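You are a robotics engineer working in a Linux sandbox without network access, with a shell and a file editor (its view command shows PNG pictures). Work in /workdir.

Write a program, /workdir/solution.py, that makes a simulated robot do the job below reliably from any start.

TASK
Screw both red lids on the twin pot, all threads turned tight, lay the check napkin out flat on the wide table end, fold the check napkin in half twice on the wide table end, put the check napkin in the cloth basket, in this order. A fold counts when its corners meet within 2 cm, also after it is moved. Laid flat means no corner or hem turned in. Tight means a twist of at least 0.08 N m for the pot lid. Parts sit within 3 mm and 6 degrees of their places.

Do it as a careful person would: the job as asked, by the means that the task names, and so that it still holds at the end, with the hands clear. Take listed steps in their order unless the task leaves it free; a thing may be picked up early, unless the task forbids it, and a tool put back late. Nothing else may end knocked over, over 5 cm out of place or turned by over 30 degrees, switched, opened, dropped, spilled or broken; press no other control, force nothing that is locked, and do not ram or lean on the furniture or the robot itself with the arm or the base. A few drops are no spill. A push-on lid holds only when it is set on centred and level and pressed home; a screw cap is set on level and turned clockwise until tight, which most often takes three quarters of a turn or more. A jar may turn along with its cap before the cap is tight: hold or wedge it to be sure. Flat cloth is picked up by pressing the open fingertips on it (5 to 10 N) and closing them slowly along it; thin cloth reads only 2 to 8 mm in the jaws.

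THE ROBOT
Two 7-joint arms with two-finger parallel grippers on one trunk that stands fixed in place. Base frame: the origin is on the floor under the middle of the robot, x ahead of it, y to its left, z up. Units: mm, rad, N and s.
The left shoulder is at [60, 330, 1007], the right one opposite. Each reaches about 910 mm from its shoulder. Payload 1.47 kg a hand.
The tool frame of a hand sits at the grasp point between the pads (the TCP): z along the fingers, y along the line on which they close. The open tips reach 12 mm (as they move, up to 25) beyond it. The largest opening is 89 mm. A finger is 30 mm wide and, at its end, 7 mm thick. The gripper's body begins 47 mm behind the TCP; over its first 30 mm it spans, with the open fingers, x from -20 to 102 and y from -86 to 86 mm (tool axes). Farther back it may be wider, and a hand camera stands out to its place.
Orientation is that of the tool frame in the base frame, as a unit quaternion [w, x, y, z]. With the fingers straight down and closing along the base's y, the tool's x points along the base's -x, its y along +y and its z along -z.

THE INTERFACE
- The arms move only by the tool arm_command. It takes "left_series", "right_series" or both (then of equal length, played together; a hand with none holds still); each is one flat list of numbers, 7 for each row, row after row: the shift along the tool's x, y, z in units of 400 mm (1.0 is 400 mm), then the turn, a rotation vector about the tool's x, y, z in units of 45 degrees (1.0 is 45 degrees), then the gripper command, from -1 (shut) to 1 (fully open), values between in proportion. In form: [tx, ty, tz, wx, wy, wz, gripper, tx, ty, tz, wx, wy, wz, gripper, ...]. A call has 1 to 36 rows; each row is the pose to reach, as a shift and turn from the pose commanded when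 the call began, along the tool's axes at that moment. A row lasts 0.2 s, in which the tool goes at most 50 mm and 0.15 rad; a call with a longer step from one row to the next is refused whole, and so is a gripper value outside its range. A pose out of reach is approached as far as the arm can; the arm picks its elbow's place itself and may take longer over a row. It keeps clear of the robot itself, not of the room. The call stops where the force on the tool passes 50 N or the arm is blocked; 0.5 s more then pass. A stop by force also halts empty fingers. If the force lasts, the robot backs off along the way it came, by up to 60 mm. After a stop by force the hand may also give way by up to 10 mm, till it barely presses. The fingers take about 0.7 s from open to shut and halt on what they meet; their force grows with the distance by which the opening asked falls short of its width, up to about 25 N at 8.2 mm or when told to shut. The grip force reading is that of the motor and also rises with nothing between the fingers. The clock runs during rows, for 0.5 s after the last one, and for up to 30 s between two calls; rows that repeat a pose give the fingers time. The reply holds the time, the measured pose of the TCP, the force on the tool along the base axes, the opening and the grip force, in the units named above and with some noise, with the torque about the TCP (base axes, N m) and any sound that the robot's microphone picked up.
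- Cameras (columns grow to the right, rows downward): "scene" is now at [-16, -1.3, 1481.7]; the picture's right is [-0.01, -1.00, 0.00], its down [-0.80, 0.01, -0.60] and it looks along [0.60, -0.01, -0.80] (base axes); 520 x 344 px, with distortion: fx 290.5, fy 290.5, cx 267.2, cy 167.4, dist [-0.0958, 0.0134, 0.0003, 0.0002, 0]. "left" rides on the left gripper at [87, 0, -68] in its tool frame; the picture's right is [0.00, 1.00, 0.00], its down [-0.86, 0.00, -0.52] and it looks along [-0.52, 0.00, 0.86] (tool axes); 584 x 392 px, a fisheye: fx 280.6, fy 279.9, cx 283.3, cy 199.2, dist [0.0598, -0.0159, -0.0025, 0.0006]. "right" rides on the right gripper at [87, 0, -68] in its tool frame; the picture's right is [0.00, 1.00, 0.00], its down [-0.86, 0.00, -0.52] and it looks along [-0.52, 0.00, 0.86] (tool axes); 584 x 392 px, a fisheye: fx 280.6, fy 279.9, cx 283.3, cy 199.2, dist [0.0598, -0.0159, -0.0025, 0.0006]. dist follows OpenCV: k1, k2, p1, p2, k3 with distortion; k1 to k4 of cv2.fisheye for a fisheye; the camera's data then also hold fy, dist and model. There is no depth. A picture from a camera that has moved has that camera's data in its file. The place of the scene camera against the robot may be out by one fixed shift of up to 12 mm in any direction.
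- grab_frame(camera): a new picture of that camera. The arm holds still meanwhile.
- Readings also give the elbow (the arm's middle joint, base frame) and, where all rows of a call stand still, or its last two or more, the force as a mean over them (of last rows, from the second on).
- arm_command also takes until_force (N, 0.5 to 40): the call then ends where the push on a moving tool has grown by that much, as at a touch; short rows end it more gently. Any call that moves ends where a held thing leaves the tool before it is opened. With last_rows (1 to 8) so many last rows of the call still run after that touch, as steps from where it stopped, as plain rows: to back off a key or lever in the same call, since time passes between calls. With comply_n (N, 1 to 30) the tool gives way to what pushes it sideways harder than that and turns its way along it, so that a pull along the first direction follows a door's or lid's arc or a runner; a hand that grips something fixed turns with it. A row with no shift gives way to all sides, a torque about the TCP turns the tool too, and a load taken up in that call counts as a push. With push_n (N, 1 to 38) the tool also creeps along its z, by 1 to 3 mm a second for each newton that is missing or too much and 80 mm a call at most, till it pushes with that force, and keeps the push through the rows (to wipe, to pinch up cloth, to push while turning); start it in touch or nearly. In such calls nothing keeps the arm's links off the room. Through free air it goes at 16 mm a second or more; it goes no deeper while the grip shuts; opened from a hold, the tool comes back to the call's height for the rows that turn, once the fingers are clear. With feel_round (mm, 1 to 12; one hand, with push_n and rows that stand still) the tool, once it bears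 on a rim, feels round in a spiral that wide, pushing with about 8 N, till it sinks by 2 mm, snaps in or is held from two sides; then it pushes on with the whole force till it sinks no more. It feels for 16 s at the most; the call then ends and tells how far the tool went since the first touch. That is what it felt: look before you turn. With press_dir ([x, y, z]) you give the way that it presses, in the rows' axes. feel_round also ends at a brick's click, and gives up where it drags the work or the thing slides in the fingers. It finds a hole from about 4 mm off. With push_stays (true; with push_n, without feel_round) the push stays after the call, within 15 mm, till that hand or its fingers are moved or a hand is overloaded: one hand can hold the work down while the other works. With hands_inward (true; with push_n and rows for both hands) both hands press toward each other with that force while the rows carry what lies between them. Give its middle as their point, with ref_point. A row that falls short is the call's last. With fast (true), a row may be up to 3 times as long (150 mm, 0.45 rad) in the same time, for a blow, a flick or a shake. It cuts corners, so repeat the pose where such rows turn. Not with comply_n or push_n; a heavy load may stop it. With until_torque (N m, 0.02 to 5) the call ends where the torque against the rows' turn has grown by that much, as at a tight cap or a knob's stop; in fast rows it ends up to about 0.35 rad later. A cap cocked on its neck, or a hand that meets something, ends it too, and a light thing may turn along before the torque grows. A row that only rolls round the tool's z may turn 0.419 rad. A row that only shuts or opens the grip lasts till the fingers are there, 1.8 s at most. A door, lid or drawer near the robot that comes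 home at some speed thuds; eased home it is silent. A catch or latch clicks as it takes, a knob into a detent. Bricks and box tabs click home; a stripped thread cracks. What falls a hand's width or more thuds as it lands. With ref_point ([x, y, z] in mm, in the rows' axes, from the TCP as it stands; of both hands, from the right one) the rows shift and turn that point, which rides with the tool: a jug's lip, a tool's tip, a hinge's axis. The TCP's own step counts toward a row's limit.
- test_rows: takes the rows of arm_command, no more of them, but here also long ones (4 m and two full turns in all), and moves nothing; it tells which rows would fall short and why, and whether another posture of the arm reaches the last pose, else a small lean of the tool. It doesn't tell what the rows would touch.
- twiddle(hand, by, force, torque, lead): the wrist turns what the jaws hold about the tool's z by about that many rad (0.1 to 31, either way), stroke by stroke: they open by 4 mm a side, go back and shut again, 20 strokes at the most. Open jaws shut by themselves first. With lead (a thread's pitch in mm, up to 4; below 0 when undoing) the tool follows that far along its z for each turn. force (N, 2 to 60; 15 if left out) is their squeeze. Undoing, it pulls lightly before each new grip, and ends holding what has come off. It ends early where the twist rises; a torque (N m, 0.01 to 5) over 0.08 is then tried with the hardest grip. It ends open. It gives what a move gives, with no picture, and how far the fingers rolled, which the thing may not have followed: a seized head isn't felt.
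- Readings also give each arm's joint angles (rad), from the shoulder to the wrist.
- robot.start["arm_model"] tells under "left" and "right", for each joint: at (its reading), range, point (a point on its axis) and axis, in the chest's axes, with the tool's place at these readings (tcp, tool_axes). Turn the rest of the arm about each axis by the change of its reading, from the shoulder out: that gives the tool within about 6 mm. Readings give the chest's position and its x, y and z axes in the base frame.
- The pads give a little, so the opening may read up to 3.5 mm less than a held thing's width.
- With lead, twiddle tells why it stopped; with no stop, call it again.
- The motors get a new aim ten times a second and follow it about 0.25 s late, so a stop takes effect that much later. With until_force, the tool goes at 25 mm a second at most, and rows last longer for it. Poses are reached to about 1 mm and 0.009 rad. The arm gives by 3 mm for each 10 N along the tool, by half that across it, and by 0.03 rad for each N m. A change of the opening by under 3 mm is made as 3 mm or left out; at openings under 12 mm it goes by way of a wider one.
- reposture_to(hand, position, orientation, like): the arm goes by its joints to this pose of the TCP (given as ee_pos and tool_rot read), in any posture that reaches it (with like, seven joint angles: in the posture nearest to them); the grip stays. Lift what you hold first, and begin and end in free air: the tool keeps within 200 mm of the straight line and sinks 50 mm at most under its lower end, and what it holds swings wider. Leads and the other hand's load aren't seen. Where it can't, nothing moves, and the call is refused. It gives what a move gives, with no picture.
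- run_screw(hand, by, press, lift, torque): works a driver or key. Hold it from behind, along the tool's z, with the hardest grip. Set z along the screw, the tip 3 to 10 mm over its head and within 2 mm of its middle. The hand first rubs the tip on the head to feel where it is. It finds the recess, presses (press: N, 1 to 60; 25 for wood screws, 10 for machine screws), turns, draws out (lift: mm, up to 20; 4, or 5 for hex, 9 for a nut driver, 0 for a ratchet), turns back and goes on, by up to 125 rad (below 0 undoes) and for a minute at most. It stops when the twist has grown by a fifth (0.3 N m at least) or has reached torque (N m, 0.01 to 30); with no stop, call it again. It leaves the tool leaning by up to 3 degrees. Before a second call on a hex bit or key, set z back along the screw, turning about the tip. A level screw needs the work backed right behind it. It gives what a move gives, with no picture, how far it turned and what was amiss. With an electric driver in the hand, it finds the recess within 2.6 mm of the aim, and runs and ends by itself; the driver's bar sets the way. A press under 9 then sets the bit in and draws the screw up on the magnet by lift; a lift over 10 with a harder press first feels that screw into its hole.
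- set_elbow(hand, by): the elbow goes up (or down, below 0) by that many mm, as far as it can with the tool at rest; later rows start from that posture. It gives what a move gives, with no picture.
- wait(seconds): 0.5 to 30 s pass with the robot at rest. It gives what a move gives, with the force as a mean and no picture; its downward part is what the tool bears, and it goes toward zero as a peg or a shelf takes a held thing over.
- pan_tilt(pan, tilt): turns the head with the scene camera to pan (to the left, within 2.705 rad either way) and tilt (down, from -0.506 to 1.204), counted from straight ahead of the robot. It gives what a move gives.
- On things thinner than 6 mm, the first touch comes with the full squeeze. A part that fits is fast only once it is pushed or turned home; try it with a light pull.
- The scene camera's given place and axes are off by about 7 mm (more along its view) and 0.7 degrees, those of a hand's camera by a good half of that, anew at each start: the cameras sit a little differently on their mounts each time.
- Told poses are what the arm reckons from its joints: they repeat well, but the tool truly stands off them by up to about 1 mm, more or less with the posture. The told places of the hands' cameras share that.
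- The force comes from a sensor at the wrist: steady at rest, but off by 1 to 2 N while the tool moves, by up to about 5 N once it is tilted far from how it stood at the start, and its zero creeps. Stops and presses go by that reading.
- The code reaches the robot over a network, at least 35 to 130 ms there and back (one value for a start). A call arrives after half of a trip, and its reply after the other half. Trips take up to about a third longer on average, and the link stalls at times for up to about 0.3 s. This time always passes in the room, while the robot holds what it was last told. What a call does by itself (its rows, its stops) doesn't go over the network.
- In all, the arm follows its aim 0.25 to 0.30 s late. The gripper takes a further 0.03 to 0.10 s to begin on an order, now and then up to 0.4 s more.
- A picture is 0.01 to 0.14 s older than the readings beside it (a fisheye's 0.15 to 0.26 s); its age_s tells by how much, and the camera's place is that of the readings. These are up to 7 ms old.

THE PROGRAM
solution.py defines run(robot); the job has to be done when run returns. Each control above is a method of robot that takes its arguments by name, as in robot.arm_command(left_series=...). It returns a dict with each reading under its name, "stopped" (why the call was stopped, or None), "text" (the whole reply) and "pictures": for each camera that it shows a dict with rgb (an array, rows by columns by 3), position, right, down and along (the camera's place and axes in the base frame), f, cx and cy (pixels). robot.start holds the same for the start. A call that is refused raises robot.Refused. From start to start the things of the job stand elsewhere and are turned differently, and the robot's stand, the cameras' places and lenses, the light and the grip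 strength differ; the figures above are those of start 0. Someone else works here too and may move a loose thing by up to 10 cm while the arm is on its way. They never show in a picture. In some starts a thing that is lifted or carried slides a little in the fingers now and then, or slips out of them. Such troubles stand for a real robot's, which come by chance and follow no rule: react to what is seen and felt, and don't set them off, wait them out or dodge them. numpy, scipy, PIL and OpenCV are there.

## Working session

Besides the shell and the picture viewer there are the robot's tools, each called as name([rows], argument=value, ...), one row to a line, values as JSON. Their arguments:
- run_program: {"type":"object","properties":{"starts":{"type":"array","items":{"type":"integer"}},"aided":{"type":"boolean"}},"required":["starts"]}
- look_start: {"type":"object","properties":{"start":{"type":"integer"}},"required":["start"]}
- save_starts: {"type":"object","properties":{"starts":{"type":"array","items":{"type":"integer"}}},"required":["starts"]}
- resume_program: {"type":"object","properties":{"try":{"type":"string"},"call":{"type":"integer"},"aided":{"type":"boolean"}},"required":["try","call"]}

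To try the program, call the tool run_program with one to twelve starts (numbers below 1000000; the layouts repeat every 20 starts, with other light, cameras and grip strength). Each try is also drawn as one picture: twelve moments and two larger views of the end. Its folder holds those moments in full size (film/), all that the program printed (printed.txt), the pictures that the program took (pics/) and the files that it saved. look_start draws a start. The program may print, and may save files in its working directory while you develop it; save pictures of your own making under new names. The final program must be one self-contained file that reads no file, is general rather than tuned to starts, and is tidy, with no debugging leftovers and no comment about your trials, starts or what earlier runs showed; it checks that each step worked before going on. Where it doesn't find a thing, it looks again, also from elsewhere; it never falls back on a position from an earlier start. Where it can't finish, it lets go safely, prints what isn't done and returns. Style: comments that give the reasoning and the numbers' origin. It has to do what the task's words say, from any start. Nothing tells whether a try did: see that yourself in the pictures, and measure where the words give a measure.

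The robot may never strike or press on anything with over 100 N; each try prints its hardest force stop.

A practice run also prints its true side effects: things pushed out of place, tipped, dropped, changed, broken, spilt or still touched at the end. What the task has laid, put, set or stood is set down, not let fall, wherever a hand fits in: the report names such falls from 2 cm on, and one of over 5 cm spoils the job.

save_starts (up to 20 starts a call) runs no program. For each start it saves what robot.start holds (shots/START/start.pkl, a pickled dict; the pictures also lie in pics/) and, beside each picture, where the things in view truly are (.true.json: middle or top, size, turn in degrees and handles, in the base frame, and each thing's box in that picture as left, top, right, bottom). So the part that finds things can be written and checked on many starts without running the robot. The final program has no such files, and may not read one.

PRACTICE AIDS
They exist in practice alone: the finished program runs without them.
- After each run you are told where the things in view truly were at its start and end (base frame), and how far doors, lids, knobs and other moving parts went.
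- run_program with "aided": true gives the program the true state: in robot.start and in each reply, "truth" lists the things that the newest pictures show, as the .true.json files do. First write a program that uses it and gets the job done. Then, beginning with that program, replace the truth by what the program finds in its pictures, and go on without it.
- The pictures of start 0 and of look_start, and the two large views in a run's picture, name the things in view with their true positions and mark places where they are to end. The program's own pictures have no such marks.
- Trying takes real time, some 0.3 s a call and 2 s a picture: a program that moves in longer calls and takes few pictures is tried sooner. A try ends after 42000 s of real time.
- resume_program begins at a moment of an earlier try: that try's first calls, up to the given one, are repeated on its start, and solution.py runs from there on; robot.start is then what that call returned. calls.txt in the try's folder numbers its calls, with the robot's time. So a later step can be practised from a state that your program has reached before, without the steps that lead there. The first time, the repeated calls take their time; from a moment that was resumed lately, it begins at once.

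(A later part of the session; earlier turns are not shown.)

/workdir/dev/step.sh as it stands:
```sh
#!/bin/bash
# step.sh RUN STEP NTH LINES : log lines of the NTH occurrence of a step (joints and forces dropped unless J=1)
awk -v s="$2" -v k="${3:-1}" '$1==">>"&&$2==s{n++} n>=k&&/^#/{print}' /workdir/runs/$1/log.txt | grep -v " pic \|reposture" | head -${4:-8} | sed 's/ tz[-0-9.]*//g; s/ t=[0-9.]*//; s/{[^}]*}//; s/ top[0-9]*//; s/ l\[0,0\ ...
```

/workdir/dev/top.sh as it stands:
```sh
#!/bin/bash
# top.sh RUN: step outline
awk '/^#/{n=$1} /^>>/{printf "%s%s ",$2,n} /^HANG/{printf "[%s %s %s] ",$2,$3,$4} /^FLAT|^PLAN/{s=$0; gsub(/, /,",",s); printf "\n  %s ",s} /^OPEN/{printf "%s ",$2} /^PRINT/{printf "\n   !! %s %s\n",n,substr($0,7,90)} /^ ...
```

```bash
cd /workdir; for s in 161 165 167 168 170 171; do echo "== $s"; dev/top.sh 096_start$s; done; cat dev/f2.py
```

```text
== 161

  {[204,166,209,184] gaps [19,22,24,25] area 0.313 face -1} make_room#69 
  {[205,166,209,185] gaps [19,23,23,25] area 0.314 face -1} LONG#78 catch#84 [474 l:c0@37 r:c2@20] swap#100 [387 l:c0@31 r:c1@25] True  
  {[410,216,410,219] gaps [0,0,6,3] area 0.799 face 1} draw_out#120 
  {[411,273,413,274] gaps [8,3,5,3] area 1.012 face 1} NEAR#126 [373 l:c0@26 r:c1@22] turn_over#132 
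  {[415,241,409,225] gaps [27,6,2,5] area 0.86 face 1} NEAR#138 [381 l:c3@31 r:c2@21] turn_over#144 
  {[418,227,411,214] gaps [7,28,3,1] area 0.811 face 1} LONG#150 catch#157 [411 l:c0@34 r:c2@7] catch#169 [459 l:c0@32 r:c2@6] swap#180 [392 l:c0@31 r:c1@61] False catch#195 [387 l:c3@52 r:c1@64] catch#207 [478 l:c3@53 r:c1@23] swap#218 [369 l:c0@23 r:c1@24] True  
  {[391,197,420,226] gaps [0,0,10,15] area 0.763 face 1} draw_out#238 
  {[401,273,413,272] gaps [1,3,6,8] area 1.0 face 1} smooth#244 
  FLAT blunt [12,9,11,11] over [12,11] shear -10.8 c0:in-1z1 c1:in4z7 c2:in-1z1 c3:in6z17 off[-6. -3.] tskew -2 iron#248 
  FLAT blunt [14,9,14,12] over [11,11] shear -0.3 c0:in0z1 c1:in1z7 c2:in-1z1 c3:in5z16 off[-4. -2.] tskew 9 fold_lengthwise#257 
  M [415.5,136.4,422.1,138.4] strip 0.6 T [[688,98,723],[698,-314,721],[688,-318,727],[681,92,738]] top 738.0 0.51 fold_crosswise#272 
  PLAN {'right': [14.0,0.0],'left': [31.0,1.0]} -201 
  M [211.5,140.7,214.9,140.8] strip 5.2 packet 8.3 T [[692,-136,721],[696,-136,721],[691,-137,726],[674,-91,721]] top 741.0 0.26 put_in_basket#295 take_crest#297 
  M [214.4,142.3,210.2,142.2] strip 12.7 packet 5.5 T [[728,162,726],[730,163,729],[725,162,737],[723,161,726]] top 738.0 0.25 
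   !! #308 done

   !! #309 real 2158

== 165

  {[182,178,248,182] gaps [23,12,55,22] area 0.306 face -1} make_room#66 
  {[200,165,209,186] gaps [18,20,25,25] area 0.311 face -1} LONG#75 catch#81 [475 l:c0@32 r:c2@22] swap#92 [391 l:c0@31 r:c1@28] True  
  {[411,215,404,217] gaps [0,0,3,9] area 0.79 face 1} draw_out#111 
  {[412,273,414,270] gaps [7,1,4,7] area 1.009 face 1} NEAR#117 [377 l:c0@27 r:c1@22] turn_over#123 
  {[412,253,411,228] gaps [15,3,4,2] area 0.888 face 1} NEAR#129 [376 l:c3@17 r:c2@20] turn_over#135 
  {[417,202,414,216] gaps [3,3,2,2] area 0.794 face -1} LONG#141 catch#148 [420 l:c0@38 r:c2@12] catch#170 [488 l:c0@36 r:c2@35] swap#181 [382 l:c0@30 r:c1@20] True  
  {[408,213,411,215] gaps [0,0,1,9] area 0.787 face 1} draw_out#200 
  {[410,273,415,275] gaps [9,4,0,7] area 1.012 face 1} smooth#206 
  FLAT blunt [14,16,9,12] over [12,21] shear 9.5 c0:in2z1 c1:in10z12 c2:in2z5 c3:in10z15 off[ 0. -3.] tskew 31 iron#211 
  FLAT blunt [11,18,11,11] over [12,22] shear -1.5 c0:in1z1 c1:in10z11 c2:in1z5 c3:in12z15 off[ 1. -3.] tskew 18 fold_lengthwise#220 
  M [417.0,137.3,418.0,138.4] strip 4.9 T [[545,293,721],[529,-106,720],[541,-120,730],[536,288,736]] top 736.0 0.51 fold_crosswise#235 
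  PLAN {'left': [14.0,-0.0],'right': [24.0,-0.0]} -52 
  M [208.9,141.0,212.0,137.1] strip 5.7 packet 4.0 T [[549,12,721],[545,11,721],[549,10,734],[529,39,720]] top 734.0 0.25 put_in_basket#257 take_crest#259 
  M [214.0,143.2,212.6,141.2] strip 11.9 packet 7.2 T [[561,344,726],[558,344,727],[559,341,740],[562,343,725]] top 740.0 0.26 
   !! #270 done

   !! #271 real 1803

== 167

  {[202,166,207,184] gaps [17,22,24,25] area 0.309 face -1} make_room#67 
  {[202,165,208,184] gaps [17,22,24,25] area 0.309 face -1} LONG#69 catch#75 [457 l:c0@20 r:c2@22] swap#86 [383 l:c0@18 r:c1@26] True  
  {[392,222,414,157] gaps [1,0,14,9] area 0.677 face -1} draw_out#105 
  {[409,272,412,272] gaps [5,1,4,8] area 1.002 face 1} smooth#111 
  FLAT blunt [12,12,11,26] over [15,12] shear 12.8 c0:in5z1 c1:in1z6 c2:in-1z2 c3:in7z1 off[-3.  0.] tskew 21 iron#115 
  FLAT blunt [12,12,9,14] over [12,12] shear 3.7 c0:in3z1 c1:in2z7 c2:in1z3 c3:in7z2 off[-1. -0.] tskew 10 iron#124 
  FLAT blunt [12,12,12,12] over [11,11] shear -2.0 c0:in2z1 c1:in1z7 c2:in-1z3 c3:in8z3 off[-1. -0.] tskew 2 fold_lengthwise#134 
  M [418.8,138.3,420.8,140.2] strip 5.3 T [[645,248,722],[636,-165,721],[636,-165,725],[646,242,726]] top 730.0 0.52 fold_crosswise#150 
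  PLAN {'left': [14.0,-0.0],'right': [24.0,-1.0]} -47 
  M [211.5,138.7,211.4,139.3] strip 6.4 packet 0.8 T [[640,16,721],[646,17,721],[646,13,729],[629,57,721]] top 735.0 0.26 put_in_basket#172 take_crest#174 
  M [216.2,141.2,213.4,144.2] strip 14.4 packet 6.2 T [[697,309,728],[701,311,729],[698,309,734],[698,310,728]] top 737.0 0.26 
   !! #185 done

   !! #186 real 980

== 168

  {[197,163,210,187] gaps [15,20,24,26] area 0.308 face -1} make_room#66 
  {[198,165,209,186] gaps [16,20,25,27] area 0.31 face -1} LONG#68 catch#74 [426 l:c0@22 r:c2@26] catch#91 [492 l:c0@16 r:c2@18] swap#102 [415 l:c0@26 r:c1@25] True  
  {[408,215,412,184] gaps [0,0,4,6] area 0.734 face 1} draw_out#121 
  {[411,275,416,276] gaps [3,0,0,8] area 1.023 face 1} NEAR#127 [381 l:c0@24 r:c1@22] turn_over#133 
  {[417,247,415,248] gaps [8,3,2,1] area 0.926 face 1} NEAR#139 [379 l:c3@19 r:c2@19] turn_over#145 
  {[418,219,415,209] gaps [3,2,8,3] area 0.802 face 1} LONG#152 catch#158 [454 l:c0@35 r:c2@24] swap#169 [379 l:c0@68 r:c2@25] False catch#184 [435 l:c0@67 r:c2@18] swap#195 [459 l:c0@43 r:c2@18] catch#208 [457 l:c0@43 r:c2@31] swap#219 [362 l:c0@40 r:c1@24] False catch#233 [424 l:c3@17 r:c1@26] 
   !! #245 napkin: found no long hem
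put_down#245 
  {[128,144,156,145] gaps [19,13,12,9] area 0.178 face 1} LONG#253 catch#260 
   !! #266 napkin: the napkin is not in the fingers
put_down#266 
  {[129,142,155,142] gaps [19,12,10,15] area 0.176 face 1} LONG#272 catch#278 [264 l:c2@25 r:c0@121] catch#295 [479 l:c2@24 r:c0@29] swap#306 [375 l:c1@22 r:c0@29] True  
  {[382,199,414,227] gaps [0,0,17,14] area 0.749 face -1} draw_out#325 
  {[401,272,411,272] gaps [0,0,12,10] area 0.991 face -1} smooth#331 
  FLAT blunt [12,11,16,12] over [12,11] shear -15.4 c1:in0z1 c0:in4z1 c3:in9z10 c2:in-0z1 off[-7. -2.] tskew -29 iron#335 
  FLAT blunt [5,9,15,16] over [7,9] shear -4.8 c1:in3z0 c0:in2z1 c3:in7z10 c2:in-0z1 off[-7. -1.] tskew -15 iron#344 
  FLAT blunt [5,11,14,12] over [5,9] shear -1.6 c1:in1z0 c0:in2z1 c3:in7z10 c2:in-0z1 off[-6. -1.] tskew -9 fold_lengthwise#353 
  M [414.5,138.1,421.6,137.5] strip 1.3 T [[552,-156,722],[533,256,724],[529,261,724],[546,-144,731]] top 731.0 0.5 fold_crosswise#369 
  PLAN {'left': [14.0,1.0],'right': [24.0,1.0]} -47 
  M [209.4,140.7,212.9,138.4] strip 5.2 packet 4.9 T [[538,10,726],[512,20,720],[535,20,724],[531,21,737]] top 737.0 0.26 put_in_basket#392 take_crest#394 
  M [214.4,147.0,211.8,142.6] strip 19.2 packet 12.1 T [[581,339,730],[565,338,727],[573,338,729],[571,348,740]] top 741.0 0.26 
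   !! #405 done

   !! #406 real 3104

== 170

  {[197,163,209,185] gaps [16,20,25,26] area 0.306 face -1} make_room#68 
  {[200,165,209,185] gaps [17,21,24,26] area 0.309 face -1} LONG#70 catch#76 [472 l:c0@20 r:c2@24] swap#87 [370 l:c0@21 r:c1@22] True  
  {[371,227,413,206] gaps [0,0,13,13] area 0.751 face 1} draw_out#106 
  {[394,271,412,271] gaps [1,1,6,10] area 0.982 face 1} NEAR#112 [378 l:c0@30 r:c1@18] turn_over#118 
  {[412,245,411,243] gaps [8,3,2,0] area 0.905 face 1} NEAR#124 [372 l:c3@22 r:c2@20] turn_over#130 
  {[412,218,408,217] gaps [7,2,0,1] area 0.805 face 1} LONG#136 catch#143 [458 l:c0@39 r:c2@16] swap#154 [376 l:c0@33 r:c1@23] True  
  {[399,216,405,203] gaps [1,0,1,7] area 0.759 face 1} draw_out#173 
  {[406,271,413,273] gaps [5,2,2,7] area 1.001 face 1} smooth#179 
  FLAT blunt [16,12,9,26] over [14,12] shear 11.1 c0:in4z1 c1:in1z1 c2:in-2z9 c3:in7z1 off[-3. -1.] tskew 18 iron#183 
  FLAT blunt [12,12,8,15] over [12,12] shear -2.8 c0:in2z2 c1:in2z1 c2:in-2z8 c3:in6z2 off[ 0. -1.] tskew 2 iron#192 
  FLAT blunt [11,12,8,15] over [12,11] shear 2.3 c0:in1z2 c1:in1z1 c2:in-2z8 c3:in6z2 off[ 2. -1.] tskew 11 fold_lengthwise#201 
  M [415.0,136.7,415.7,137.4] strip 5.7 T [[540,236,721],[543,-177,725],[542,-178,731],[542,228,725]] top 731.0 0.51 fold_crosswise#217 
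  PLAN {'left': [14.0,-0.0],'right': [24.0,-0.0]} -56 
  M [212.5,142.0,213.4,137.5] strip 8.6 packet 6.7 T [[543,4,728],[544,4,731],[544,5,737],[546,18,728]] top 737.0 0.27 put_in_basket#240 take_crest#242 
  M [216.5,144.8,213.2,142.4] strip 15.7 packet 9.9 T [[589,292,731],[590,291,734],[587,289,739],[591,294,731]] top 739.0 0.26 
   !! #253 done

   !! #254 real 1576

== 171

  {[187,171,246,182] gaps [25,19,43,25] area 0.301 face -1} make_room#67 
  {[201,163,210,185] gaps [19,20,25,25] area 0.31 face -1} LONG#80 catch#86 [471 l:c0@19 r:c2@24] swap#97 [394 l:c0@19 r:c1@23] True  
  {[396,215,409,169] gaps [0,0,8,7] area 0.69 face 1} draw_out#116 
  {[408,269,412,274] gaps [5,1,4,7] area 1.001 face 1} smooth#122 
  FLAT blunt [16,11,11,26] over [14,12] shear 12.6 c0:in4z1 c1:in3z5 c2:in-3z1 c3:in5z1 off[-4. -1.] tskew 21 iron#126 
  FLAT blunt [14,11,9,14] over [12,11] shear 8.0 c0:in1z1 c1:in1z5 c2:in-2z1 c3:in0z1 off[-1. -1.] tskew 9 iron#135 
  FLAT blunt [15,12,9,14] over [14,12] shear -4.8 c0:in0z1 c1:in0z5 c2:in-2z1 c3:in2z1 off[ 0. -1.] tskew -6 iron#144 
  FLAT blunt [12,11,11,15] over [12,12] shear 1.7 c0:in0z1 c1:in-1z5 c2:in-1z1 c3:in2z1 off[ 1. -1.] tskew 4 fold_lengthwise#153 
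  M [413.5,136.3,416.4,135.9] strip 5.4 T [[589,240,721],[592,-171,721],[591,-174,721],[585,231,722]] top 732.0 0.5 fold_crosswise#169 
  PLAN {'left': [14.0,-0.0],'right': [24.0,-0.0]} -59 
  M [209.8,134.4,223.2,139.8] strip 7.8 packet 25.0 T [[580,-9,721],[581,-9,721],[597,2,721],[586,20,726]] top 749.0 0.27 
   !! #191 napkin: after the second fold the corners lie some 25 mm apart
put_down#191 
  {[207,140,227,140] gaps [2,1,16,4] area 0.271 face 1} LONG#196 catch#203 [427 l:c0@24 r:c2@100] catch#215 [437 l:c0@24 r:c2@98] swap#226 [395 l:c0@24 r:c1@23] False catch#241 [469 l:c3@27 r:c1@22] swap#252 [377 l:c0@26 r:c1@21] True  
  {[401,220,412,225] gaps [0,0,3,10] area 0.808 face -1} draw_out#273 
  {[405,272,412,275] gaps [1,1,3,7] area 1.004 face 1} smooth#279 
  FLAT blunt [11,11,9,14] over [12,11] shear -10.1 c0:in-1z1 c1:in0z3 c2:in-5z1 c3:in1z1 off[-4.  1.] tskew -9 iron#283 
  FLAT blunt [11,11,9,12] over [12,12] shear 1.3 c0:in-1z1 c1:in-2z3 c2:in-2z1 c3:in-1z1 off[-2.  0.] tskew 4 fold_lengthwise#292 
  M [410.1,136.1,420.5,141.7] strip 7.7 T [[588,224,721],[594,-190,721],[598,-191,722],[587,225,721]] top 729.0 0.51 fold_crosswise#307 
  PLAN {'left': [14.0,0.0],'right': [24.0,0.0]} -58 
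  M [209.5,139.3,211.2,137.0] strip 4.6 packet 1.2 T [[602,4,722],[600,4,723],[601,4,725],[604,12,722]] top 732.0 0.26 put_in_basket#330 take_crest#332 
  M [214.0,141.5,211.3,140.2] strip 10.6 packet 4.2 T [[653,284,727],[651,283,728],[650,282,731],[651,284,726]] top 737.0 0.26 
   !! #343 done

   !! #344 real 2212

import sys,re,glob,numpy as np
for f in sorted(glob.glob(f'/workdir/runs/{sys.argv[1]}*/log.txt')):
    L=open(f).read().split('\n')
    for i,l in enumerate(L):
        if l.startswith('>> fold_crosswise'):
            M=[x for x in L[i:i+26] if x.startswith('#') and ' t=' in x]
            k=[j for j,x in enumerate(M) if 'push_n' in x]
            if not k: print(f.split('/')[-2],'no pinch'); continue
            k=k[0]
            def C(x): return np.array(eval(re.search(r'\| (\[\[.*\]\])',x)[1]))
            def P(x): return {h:np.array(eval(p)) for h,p in re.findall(r'([LR])(\[[-\d.,]*\]) y',x)}
            c0=C(M[k-1]); p0=P(M[k-1]); p1=P(M[k]); far=max(p0,key=lambda h:p0[h][0]); near='L' if far=='R' else 'R'
            ops=lambda x:'/'.join(re.findall(r' op([\d.]+)',x))
            lo,up=(c0[:2],c0[2:]) if c0[1,2]<=c0[2,2] or 1 else (c0[2:],c0[:2])
            nxt=[x for x in L[i:i+40] if x.startswith('TRUE') or x.startswith('PRINT')][0]
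            err=max(eval(re.search(r'\]\] (\[.*?\])',nxt)[1])) if nxt.startswith('TRUE') else nxt[6:40]
            h=C(M[k+2]); g=C(M[k])-c0
            print(f.split('/')[-2][-3:],L[i-1][4:] if L[i-1].startswith('VAR') else '',far,'in(01,23)',(np.array([c0[:2,0].mean(),c0[2:,0].mean()])-p0[far][0]).round(1),'mid',(np.array([c0[:2,1].mean(),c0[2:,1].mean()])-p0[far][1]).round(1),'slide',(p1[far]-p0[far])[:2].round(1),'gath',g[:,1].tolist(),'op',ops(M[k]),ops(M[k+1]),ops(M[k+2]),'hangdx',int(h[2:,0].mean()-h[:2,0].mean()),'dz',int(h[2:,2].mean()-h[:2,2].mean()),'err',err,[x.split()[-1] for x in L[i:i+40] if x.startswith('MEAS')][:1])
```

```bash
cd /workdir; grep -l "FORCED" runs/096*/log.txt; cat /tmp/ft.py; for s in 167 161 165 170 160; do echo == $s; dev/step.sh 096_start$s fold_crosswise 1 22 | sed -E 's/ y[0-9]+ l\[[^]]*\]//g' | cut -c1-170; done
```

```text
runs/096_start161/log.txt
runs/096_start162/log.txt
runs/096_start165/log.txt
runs/096_start168/log.txt
runs/096_start170/log.txt
FORCE_TURN=lambda L: L.front>510 or L.front<360
== 167
#151 L[631,194,133] op32.5 R[523,-106,137] op32.5 | [[645,248,722],[636,-165,721],[636,-165,725],[646,242,726]] o0.52
#153 L[631,43,48] op32.5 R[523,43,50] op32.5 
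#156 L[632,41,49] op32.5 R[521,45,52] op32.5 
#157 L[630.2,40.1,8.8] op32.5 R[520.7,43.8,11.0] op32.5 
#158 L[639.6,37.6,5.2] e10.0 op3.5 R[531.1,47.3,6.7] e11.6 op3.5 | [[658,230,722],[636,-153,721],[636,-154,725],[660,224,725]] o0.48
#159 L[635.4,40.2,8.0] e14.0 op3.5 R[527.9,44.9,11.1] e12.1 op3.2 | [[657,229,722],[637,-151,721],[638,-151,725],[658,223,725]] o0.48
#160 L[630,-50,218] op3.5 R[521,-45,219] op3.2 | [[640,-37,740],[639,-48,741],[639,-52,743],[643,-32,749]] o0.05
#161 L[639.3,199.0,12.6] op3.5 R[527.9,203.6,12.4] op3.2 | [[640,16,721],[647,13,721],[646,9,728],[629,57,721]] o0.25
#162 L[639.0,199.5,12.2] op14.8 R[526.2,203.4,12.0] op15.2 | [[640,16,721],[647,13,721],[646,8,727],[630,57,721]] o0.26
#163 L[633,200,37] op14.8 R[515,204,36] op15.2 
#164 L[639,185,37] op0.0 R[526,190,37] op0.0 
#165 L[638.6,213.7,8.8] op0.0 R[526.5,216.7,8.9] op0.0 | [[640,17,721],[646,17,721],[646,13,730],[629,57,721]] o0.26
#166 L[639,214,86] op0.0 R[527,217,86] op0.0 | [[640,16,721],[646,17,721],[646,13,729],[629,57,721]] o0.26
#167 L[640,344,136] op0.0 R[527,87,136] op0.0 
#168 L[534,96,268] op88.5 R[351,-440,241] y180 op88.8 
#171 L[527,88,287] y10 op88.5 R[350,-440,241] y180 op88.8 
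#173 L[604,426,254] op88.5 R[350,-440,239] y180 op88.8 
#175 L[583,210,49] y179 op24.5 
#176 L[581.6,210.4,9.8] y179 op24.0 
#177 L[581.7,205.0,3.0] y179 e6.8 op2.8 | [[640,19,721],[645,21,721],[645,16,731],[629,59,721]] o0.25
#178 L[582,217,15] y179 op2.8 | [[640,29,721],[645,30,721],[644,26,730],[626,64,721]] o0.25
#179 L[633.5,501.0,12.6] y181 op2.8 | [[697,309,728],[701,311,729],[698,309,734],[698,310,728]] o0.25
== 161
#273 R[684,-261,134] op32.0 L[577,41,135] op31.6 | [[688,98,723],[698,-314,721],[688,-318,727],[681,92,738]] o0.51
#276 R[683,-111,47] op32.0 L[578,-111,52] op31.6 
#279 R[686,-109,49] op32.0 L[578,-108,53] op31.6 
#280 R[685.1,-110.4,9.2] op32.0 L[577.4,-109.7,12.8] op31.6 
#281 R[695.8,-108.6,3.8] e11.6 op4.0 L[590.9,-110.2,8.6] e14.6 op5.2 | [[699,84,723],[710,-298,721],[703,-300,726],[692,78,738]] o0.47
#282 R[690.6,-109.6,5.9] e14.7 op2.4 L[587.2,-107.8,10.2] e14.8 op2.0 | [[699,83,723],[710,-297,721],[702,-299,726],[692,77,738]] o0.47
#283 R[685,-200,221] op2.4 L[576,-200,220] op2.0 | [[694,-181,743],[703,-208,750],[698,-220,751],[691,-169,758]] o0.07
#284 R[679.2,48.3,14.5] op2.4 L[570.8,48.1,13.8] op2.0 | [[691,-138,721],[696,-140,721],[690,-144,726],[674,-92,721]] o0.25
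#285 R[679.2,48.3,14.6] op15.2 L[570.7,48.0,13.7] op15.2 | [[692,-138,721],[696,-140,721],[690,-144,726],[674,-92,721]] o0.26
#286 R[673,47,39] op15.2 L[557,48,36] op15.2 
#287 R[680,35,39] op0.0 L[572,34,38] op0.0 
#288 R[677.8,62.1,10.6] op0.0 L[570.3,63.0,10.9] op0.0 | [[692,-136,721],[696,-136,721],[691,-137,726],[674,-91,721]] o0.26
#289 R[680,62,88] op0.0 L[570,62,88] op0.0 
#290 L[570,193,137] op0.0 R[679,-67,138] op0.0 
#291 R[587,-32,266] op88.8 L[350,440,239] y180 op88.4 
#293 R[579,-23,287] y350 op88.8 L[350,440,240] y180 op88.4 
#296 L[628,293,252] op88.4 R[350,-440,241] y180 op88.8 
#298 L[620,60,49] y183 op24.0 
#299 L[620.4,60.6,9.9] y183 op24.0 
#300 L[621.1,54.8,4.9] y183 op3.2 | [[692,-136,721],[696,-136,721],[691,-137,726],[674,-91,721]] o0.25
#301 L[620,67,17] y183 op2.8 | [[696,-122,721],[700,-123,721],[695,-124,726],[675,-83,721]] o0.25
#302 L[659.0,356.0,12.2] y180 op2.8 | [[728,162,726],[730,163,729],[725,162,736],[723,161,726]] o0.25
== 165
#236 L[534,238,133] op31.7 R[429,-60,134] op31.7 | [[545,293,721],[529,-106,720],[541,-120,730],[536,288,736]] o0.51
#238 L[535,87,49] op31.7 R[429,89,51] op31.7 
#241 L[535,89,49] op31.7 R[426,90,51] op31.7 
#242 L[535.5,88.0,9.3] op31.7 R[427.1,90.2,10.6] op31.7 
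#243 L[542.2,85.7,4.2] e9.2 op3.1 R[435.4,93.7,7.3] e10.2 op3.9 | [[558,275,721],[529,-93,720],[541,-107,729],[549,270,736]] o0.48
#244 L[538.9,89.0,9.2] e11.7 op2.9 R[433.0,90.0,11.4] e12.6 op3.1 | [[556,275,721],[532,-90,720],[544,-104,728],[546,270,736]] o0.47
#245 L[534,-51,219] op2.9 R[426,-50,218] op3.6 | [[547,-26,746],[544,-38,752],[553,-56,745],[530,-9,755]] o0.05
#246 L[540.5,197.3,12.3] op3.1 R[431.9,200.6,13.5] op3.6 | [[549,12,721],[544,10,721],[547,4,734],[529,39,721]] o0.25
#247 L[540.3,197.5,12.2] op15.1 R[431.8,200.5,13.3] op15.6 | [[549,12,721],[544,10,721],[547,4,733],[529,39,721]] o0.25
#248 L[534,197,36] op15.1 R[421,201,37] op15.6 | [[549,12,721],[544,10,721],[547,4,734],[529,39,721]] o0.25
#249 L[540,184,37] op0.0 R[432,187,37] op0.0 
#250 L[540.7,210.9,8.0] op0.0 R[431.7,214.3,8.2] op0.0 | [[549,12,721],[545,11,721],[549,11,734],[529,39,720]] o0.25
#251 L[540,211,87] op0.0 R[432,214,86] op0.0 | [[549,12,721],[545,11,721],[549,10,734],[529,39,720]] o0.25
#252 L[541,342,137] op0.0 R[432,84,136] op0.0 
#253 L[437,148,266] op88.9 R[352,-439,241] y180 op88.9 
#256 L[428,140,287] y10 op88.9 R[350,-440,241] y180 op88.9 
#258 L[480,440,253] op88.9 R[349,-440,240] y180 op88.9 
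#260 L[482,206,50] y180 op23.7 
#261 L[484.1,206.2,9.8] y180 op23.7 
#262 L[485.0,199.8,8.1] op2.3 | [[549,12,721],[545,10,721],[548,9,733],[529,38,721]] o0.24
#263 L[483,213,19] y179 op2.1 | [[550,23,721],[545,21,721],[549,21,734],[530,49,720]] o0.24
#264 L[501.5,536.7,13.1] y178 op2.1 | [[561,344,726],[558,344,727],[559,341,740],[562,343,725]] o0.25
== 170
#218 L[531,180,134] op31.6 R[427,-124,137] op31.6 | [[540,236,721],[543,-177,725],[542,-178,731],[542,228,725]] o0.51
#221 L[532,30,49] op31.6 R[426,27,51] op31.6 
#224 L[536,30,48] op31.6 R[426,28,52] op31.6 
#225 L[535.7,30.6,8.7] op31.6 R[426.0,27.8,11.2] op31.6 
#226 L[544.4,25.5,5.0] e10.3 op3.2 R[434.8,29.8,6.0] e10.6 op2.8 | [[559,217,721],[541,-165,725],[540,-166,731],[560,208,725]] o0.47
#227 L[540.4,29.7,8.0] e14.1 op3.2 R[432.5,26.9,11.7] e10.7 op2.4 | [[554,216,721],[545,-162,725],[544,-163,731],[555,208,725]] o0.47
#228 L[537,-55,220] op3.2 R[426,-58,219] op2.4 | [[543,-40,742],[538,-70,742],[542,-79,746],[539,-30,753]] o0.05
#229 L[537.8,192.9,13.2] op3.2 R[426.2,191.1,12.4] op2.4 | [[543,5,728],[544,0,731],[542,-1,737],[546,18,727]] o0.25
#230 L[537.6,193.0,12.1] op15.2 R[425.5,190.9,12.2] op15.2 | [[543,4,727],[544,0,731],[542,-2,737],[546,18,727]] o0.26
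#231 L[531,193,37] op15.2 R[415,191,36] op15.2 
#232 L[537,179,35] op0.0 R[426,176,36] op0.0 
#233 L[538.0,207.4,9.8] op0.0 R[424.7,205.7,9.0] op0.0 | [[543,5,728],[544,4,732],[544,6,737],[546,18,728]] o0.27
#234 L[537,206,86] op0.0 R[426,205,86] op0.0 | [[543,4,728],[544,4,731],[544,5,737],[546,18,728]] o0.27
#235 L[537,336,137] op0.0 R[426,74,137] op0.0 
#236 L[437,87,266] op88.8 R[349,-439,242] y180 op88.8 
#239 L[430,80,287] y10 op88.8 R[350,-440,241] y180 op88.8 
#241 L[487,405,253] op88.8 R[351,-440,240] y180 op88.8 
#243 L[478,203,48] y181 op24.0 
#244 L[475.8,201.6,10.1] y181 op24.0 
#245 L[476.2,195.6,2.6] y181 e7.5 op4.0 | [[543,7,728],[544,6,731],[544,7,737],[546,20,728]] o0.25
#246 L[476,207,15] y181 op4.0 | [[543,16,728],[545,15,731],[544,17,737],[546,29,728]] o0.25
#247 L[525.2,484.6,12.7] y181 op4.0 | [[589,292,731],[590,291,734],[587,289,739],[591,294,731]] o0.25
== 160
#153 L[533,191,135] op32.5 R[427,-108,137] op32.0 | [[549,247,723],[538,-165,721],[539,-168,723],[547,239,724]] o0.51
#156 L[534,41,49] op32.5 R[426,42,51] op32.0 
#159 L[534,40,48] op32.5 R[426,42,51] op32.0 
#160 L[533.9,40.0,9.4] op32.5 R[424.4,40.8,11.2] op32.0 
#161 L[541.9,36.6,3.8] e10.3 op5.2 R[434.2,43.8,7.1] e10.2 op4.8 | [[563,229,723],[540,-154,721],[541,-156,722],[560,220,724]] o0.48
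#162 L[538.2,39.6,8.4] e12.1 op2.4 R[430.9,42.1,13.1] e10.5 op2.4 | [[560,228,723],[541,-152,721],[542,-154,722],[558,219,724]] o0.47
#163 L[534,-65,219] op2.4 R[425,-63,220] op2.4 | [[549,-40,743],[545,-57,745],[549,-60,746],[547,-33,756]] o0.05
#164 L[543.5,183.2,12.5] op2.4 R[434.0,186.3,12.4] op2.4 | [[555,-1,725],[550,-7,722],[550,-8,724],[556,6,724]] o0.25
#165 L[543.7,183.8,11.4] op15.2 R[433.9,185.8,11.8] op15.6 | [[555,-1,725],[550,-7,722],[550,-9,724],[556,6,724]] o0.26
#166 L[537,184,37] op15.2 R[423,186,36] op15.6 
#167 L[544,170,37] op0.0 R[433,172,36] op0.0 
#168 L[543.5,198.5,8.4] op0.0 R[434.7,199.7,9.0] op0.0 | [[555,0,725],[550,-2,724],[551,-2,725],[556,6,724]] o0.26
#169 L[544,198,86] op0.0 R[434,200,87] op0.0 | [[555,-1,725],[550,-2,724],[551,-2,725],[556,6,724]] o0.26
#170 L[544,327,136] op0.0 R[434,69,136] op0.0 
#171 L[438,95,265] op88.4 R[350,-440,240] y180 op88.8 
#174 L[429,87,287] y10 op88.4 R[350,-440,240] y180 op88.8 
#176 L[497,400,253] op88.4 R[350,-439,240] y180 op88.8 
#178 L[483,195,49] y180 op24.0 
#179 L[482.2,196.3,9.2] y180 op24.0 
#180 L[483.2,190.5,3.4] y180 op3.6 | [[555,-1,725],[550,-2,724],[551,-2,725],[555,6,724]] o0.26
#181 L[482,202,16] y180 op3.6 | [[553,9,725],[548,8,725],[549,8,726],[554,16,725]] o0.25
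#182 L[538.2,472.0,11.9] y178 op3.6 | [[596,274,730],[592,276,730],[591,273,733],[596,276,729]] o0.25
```

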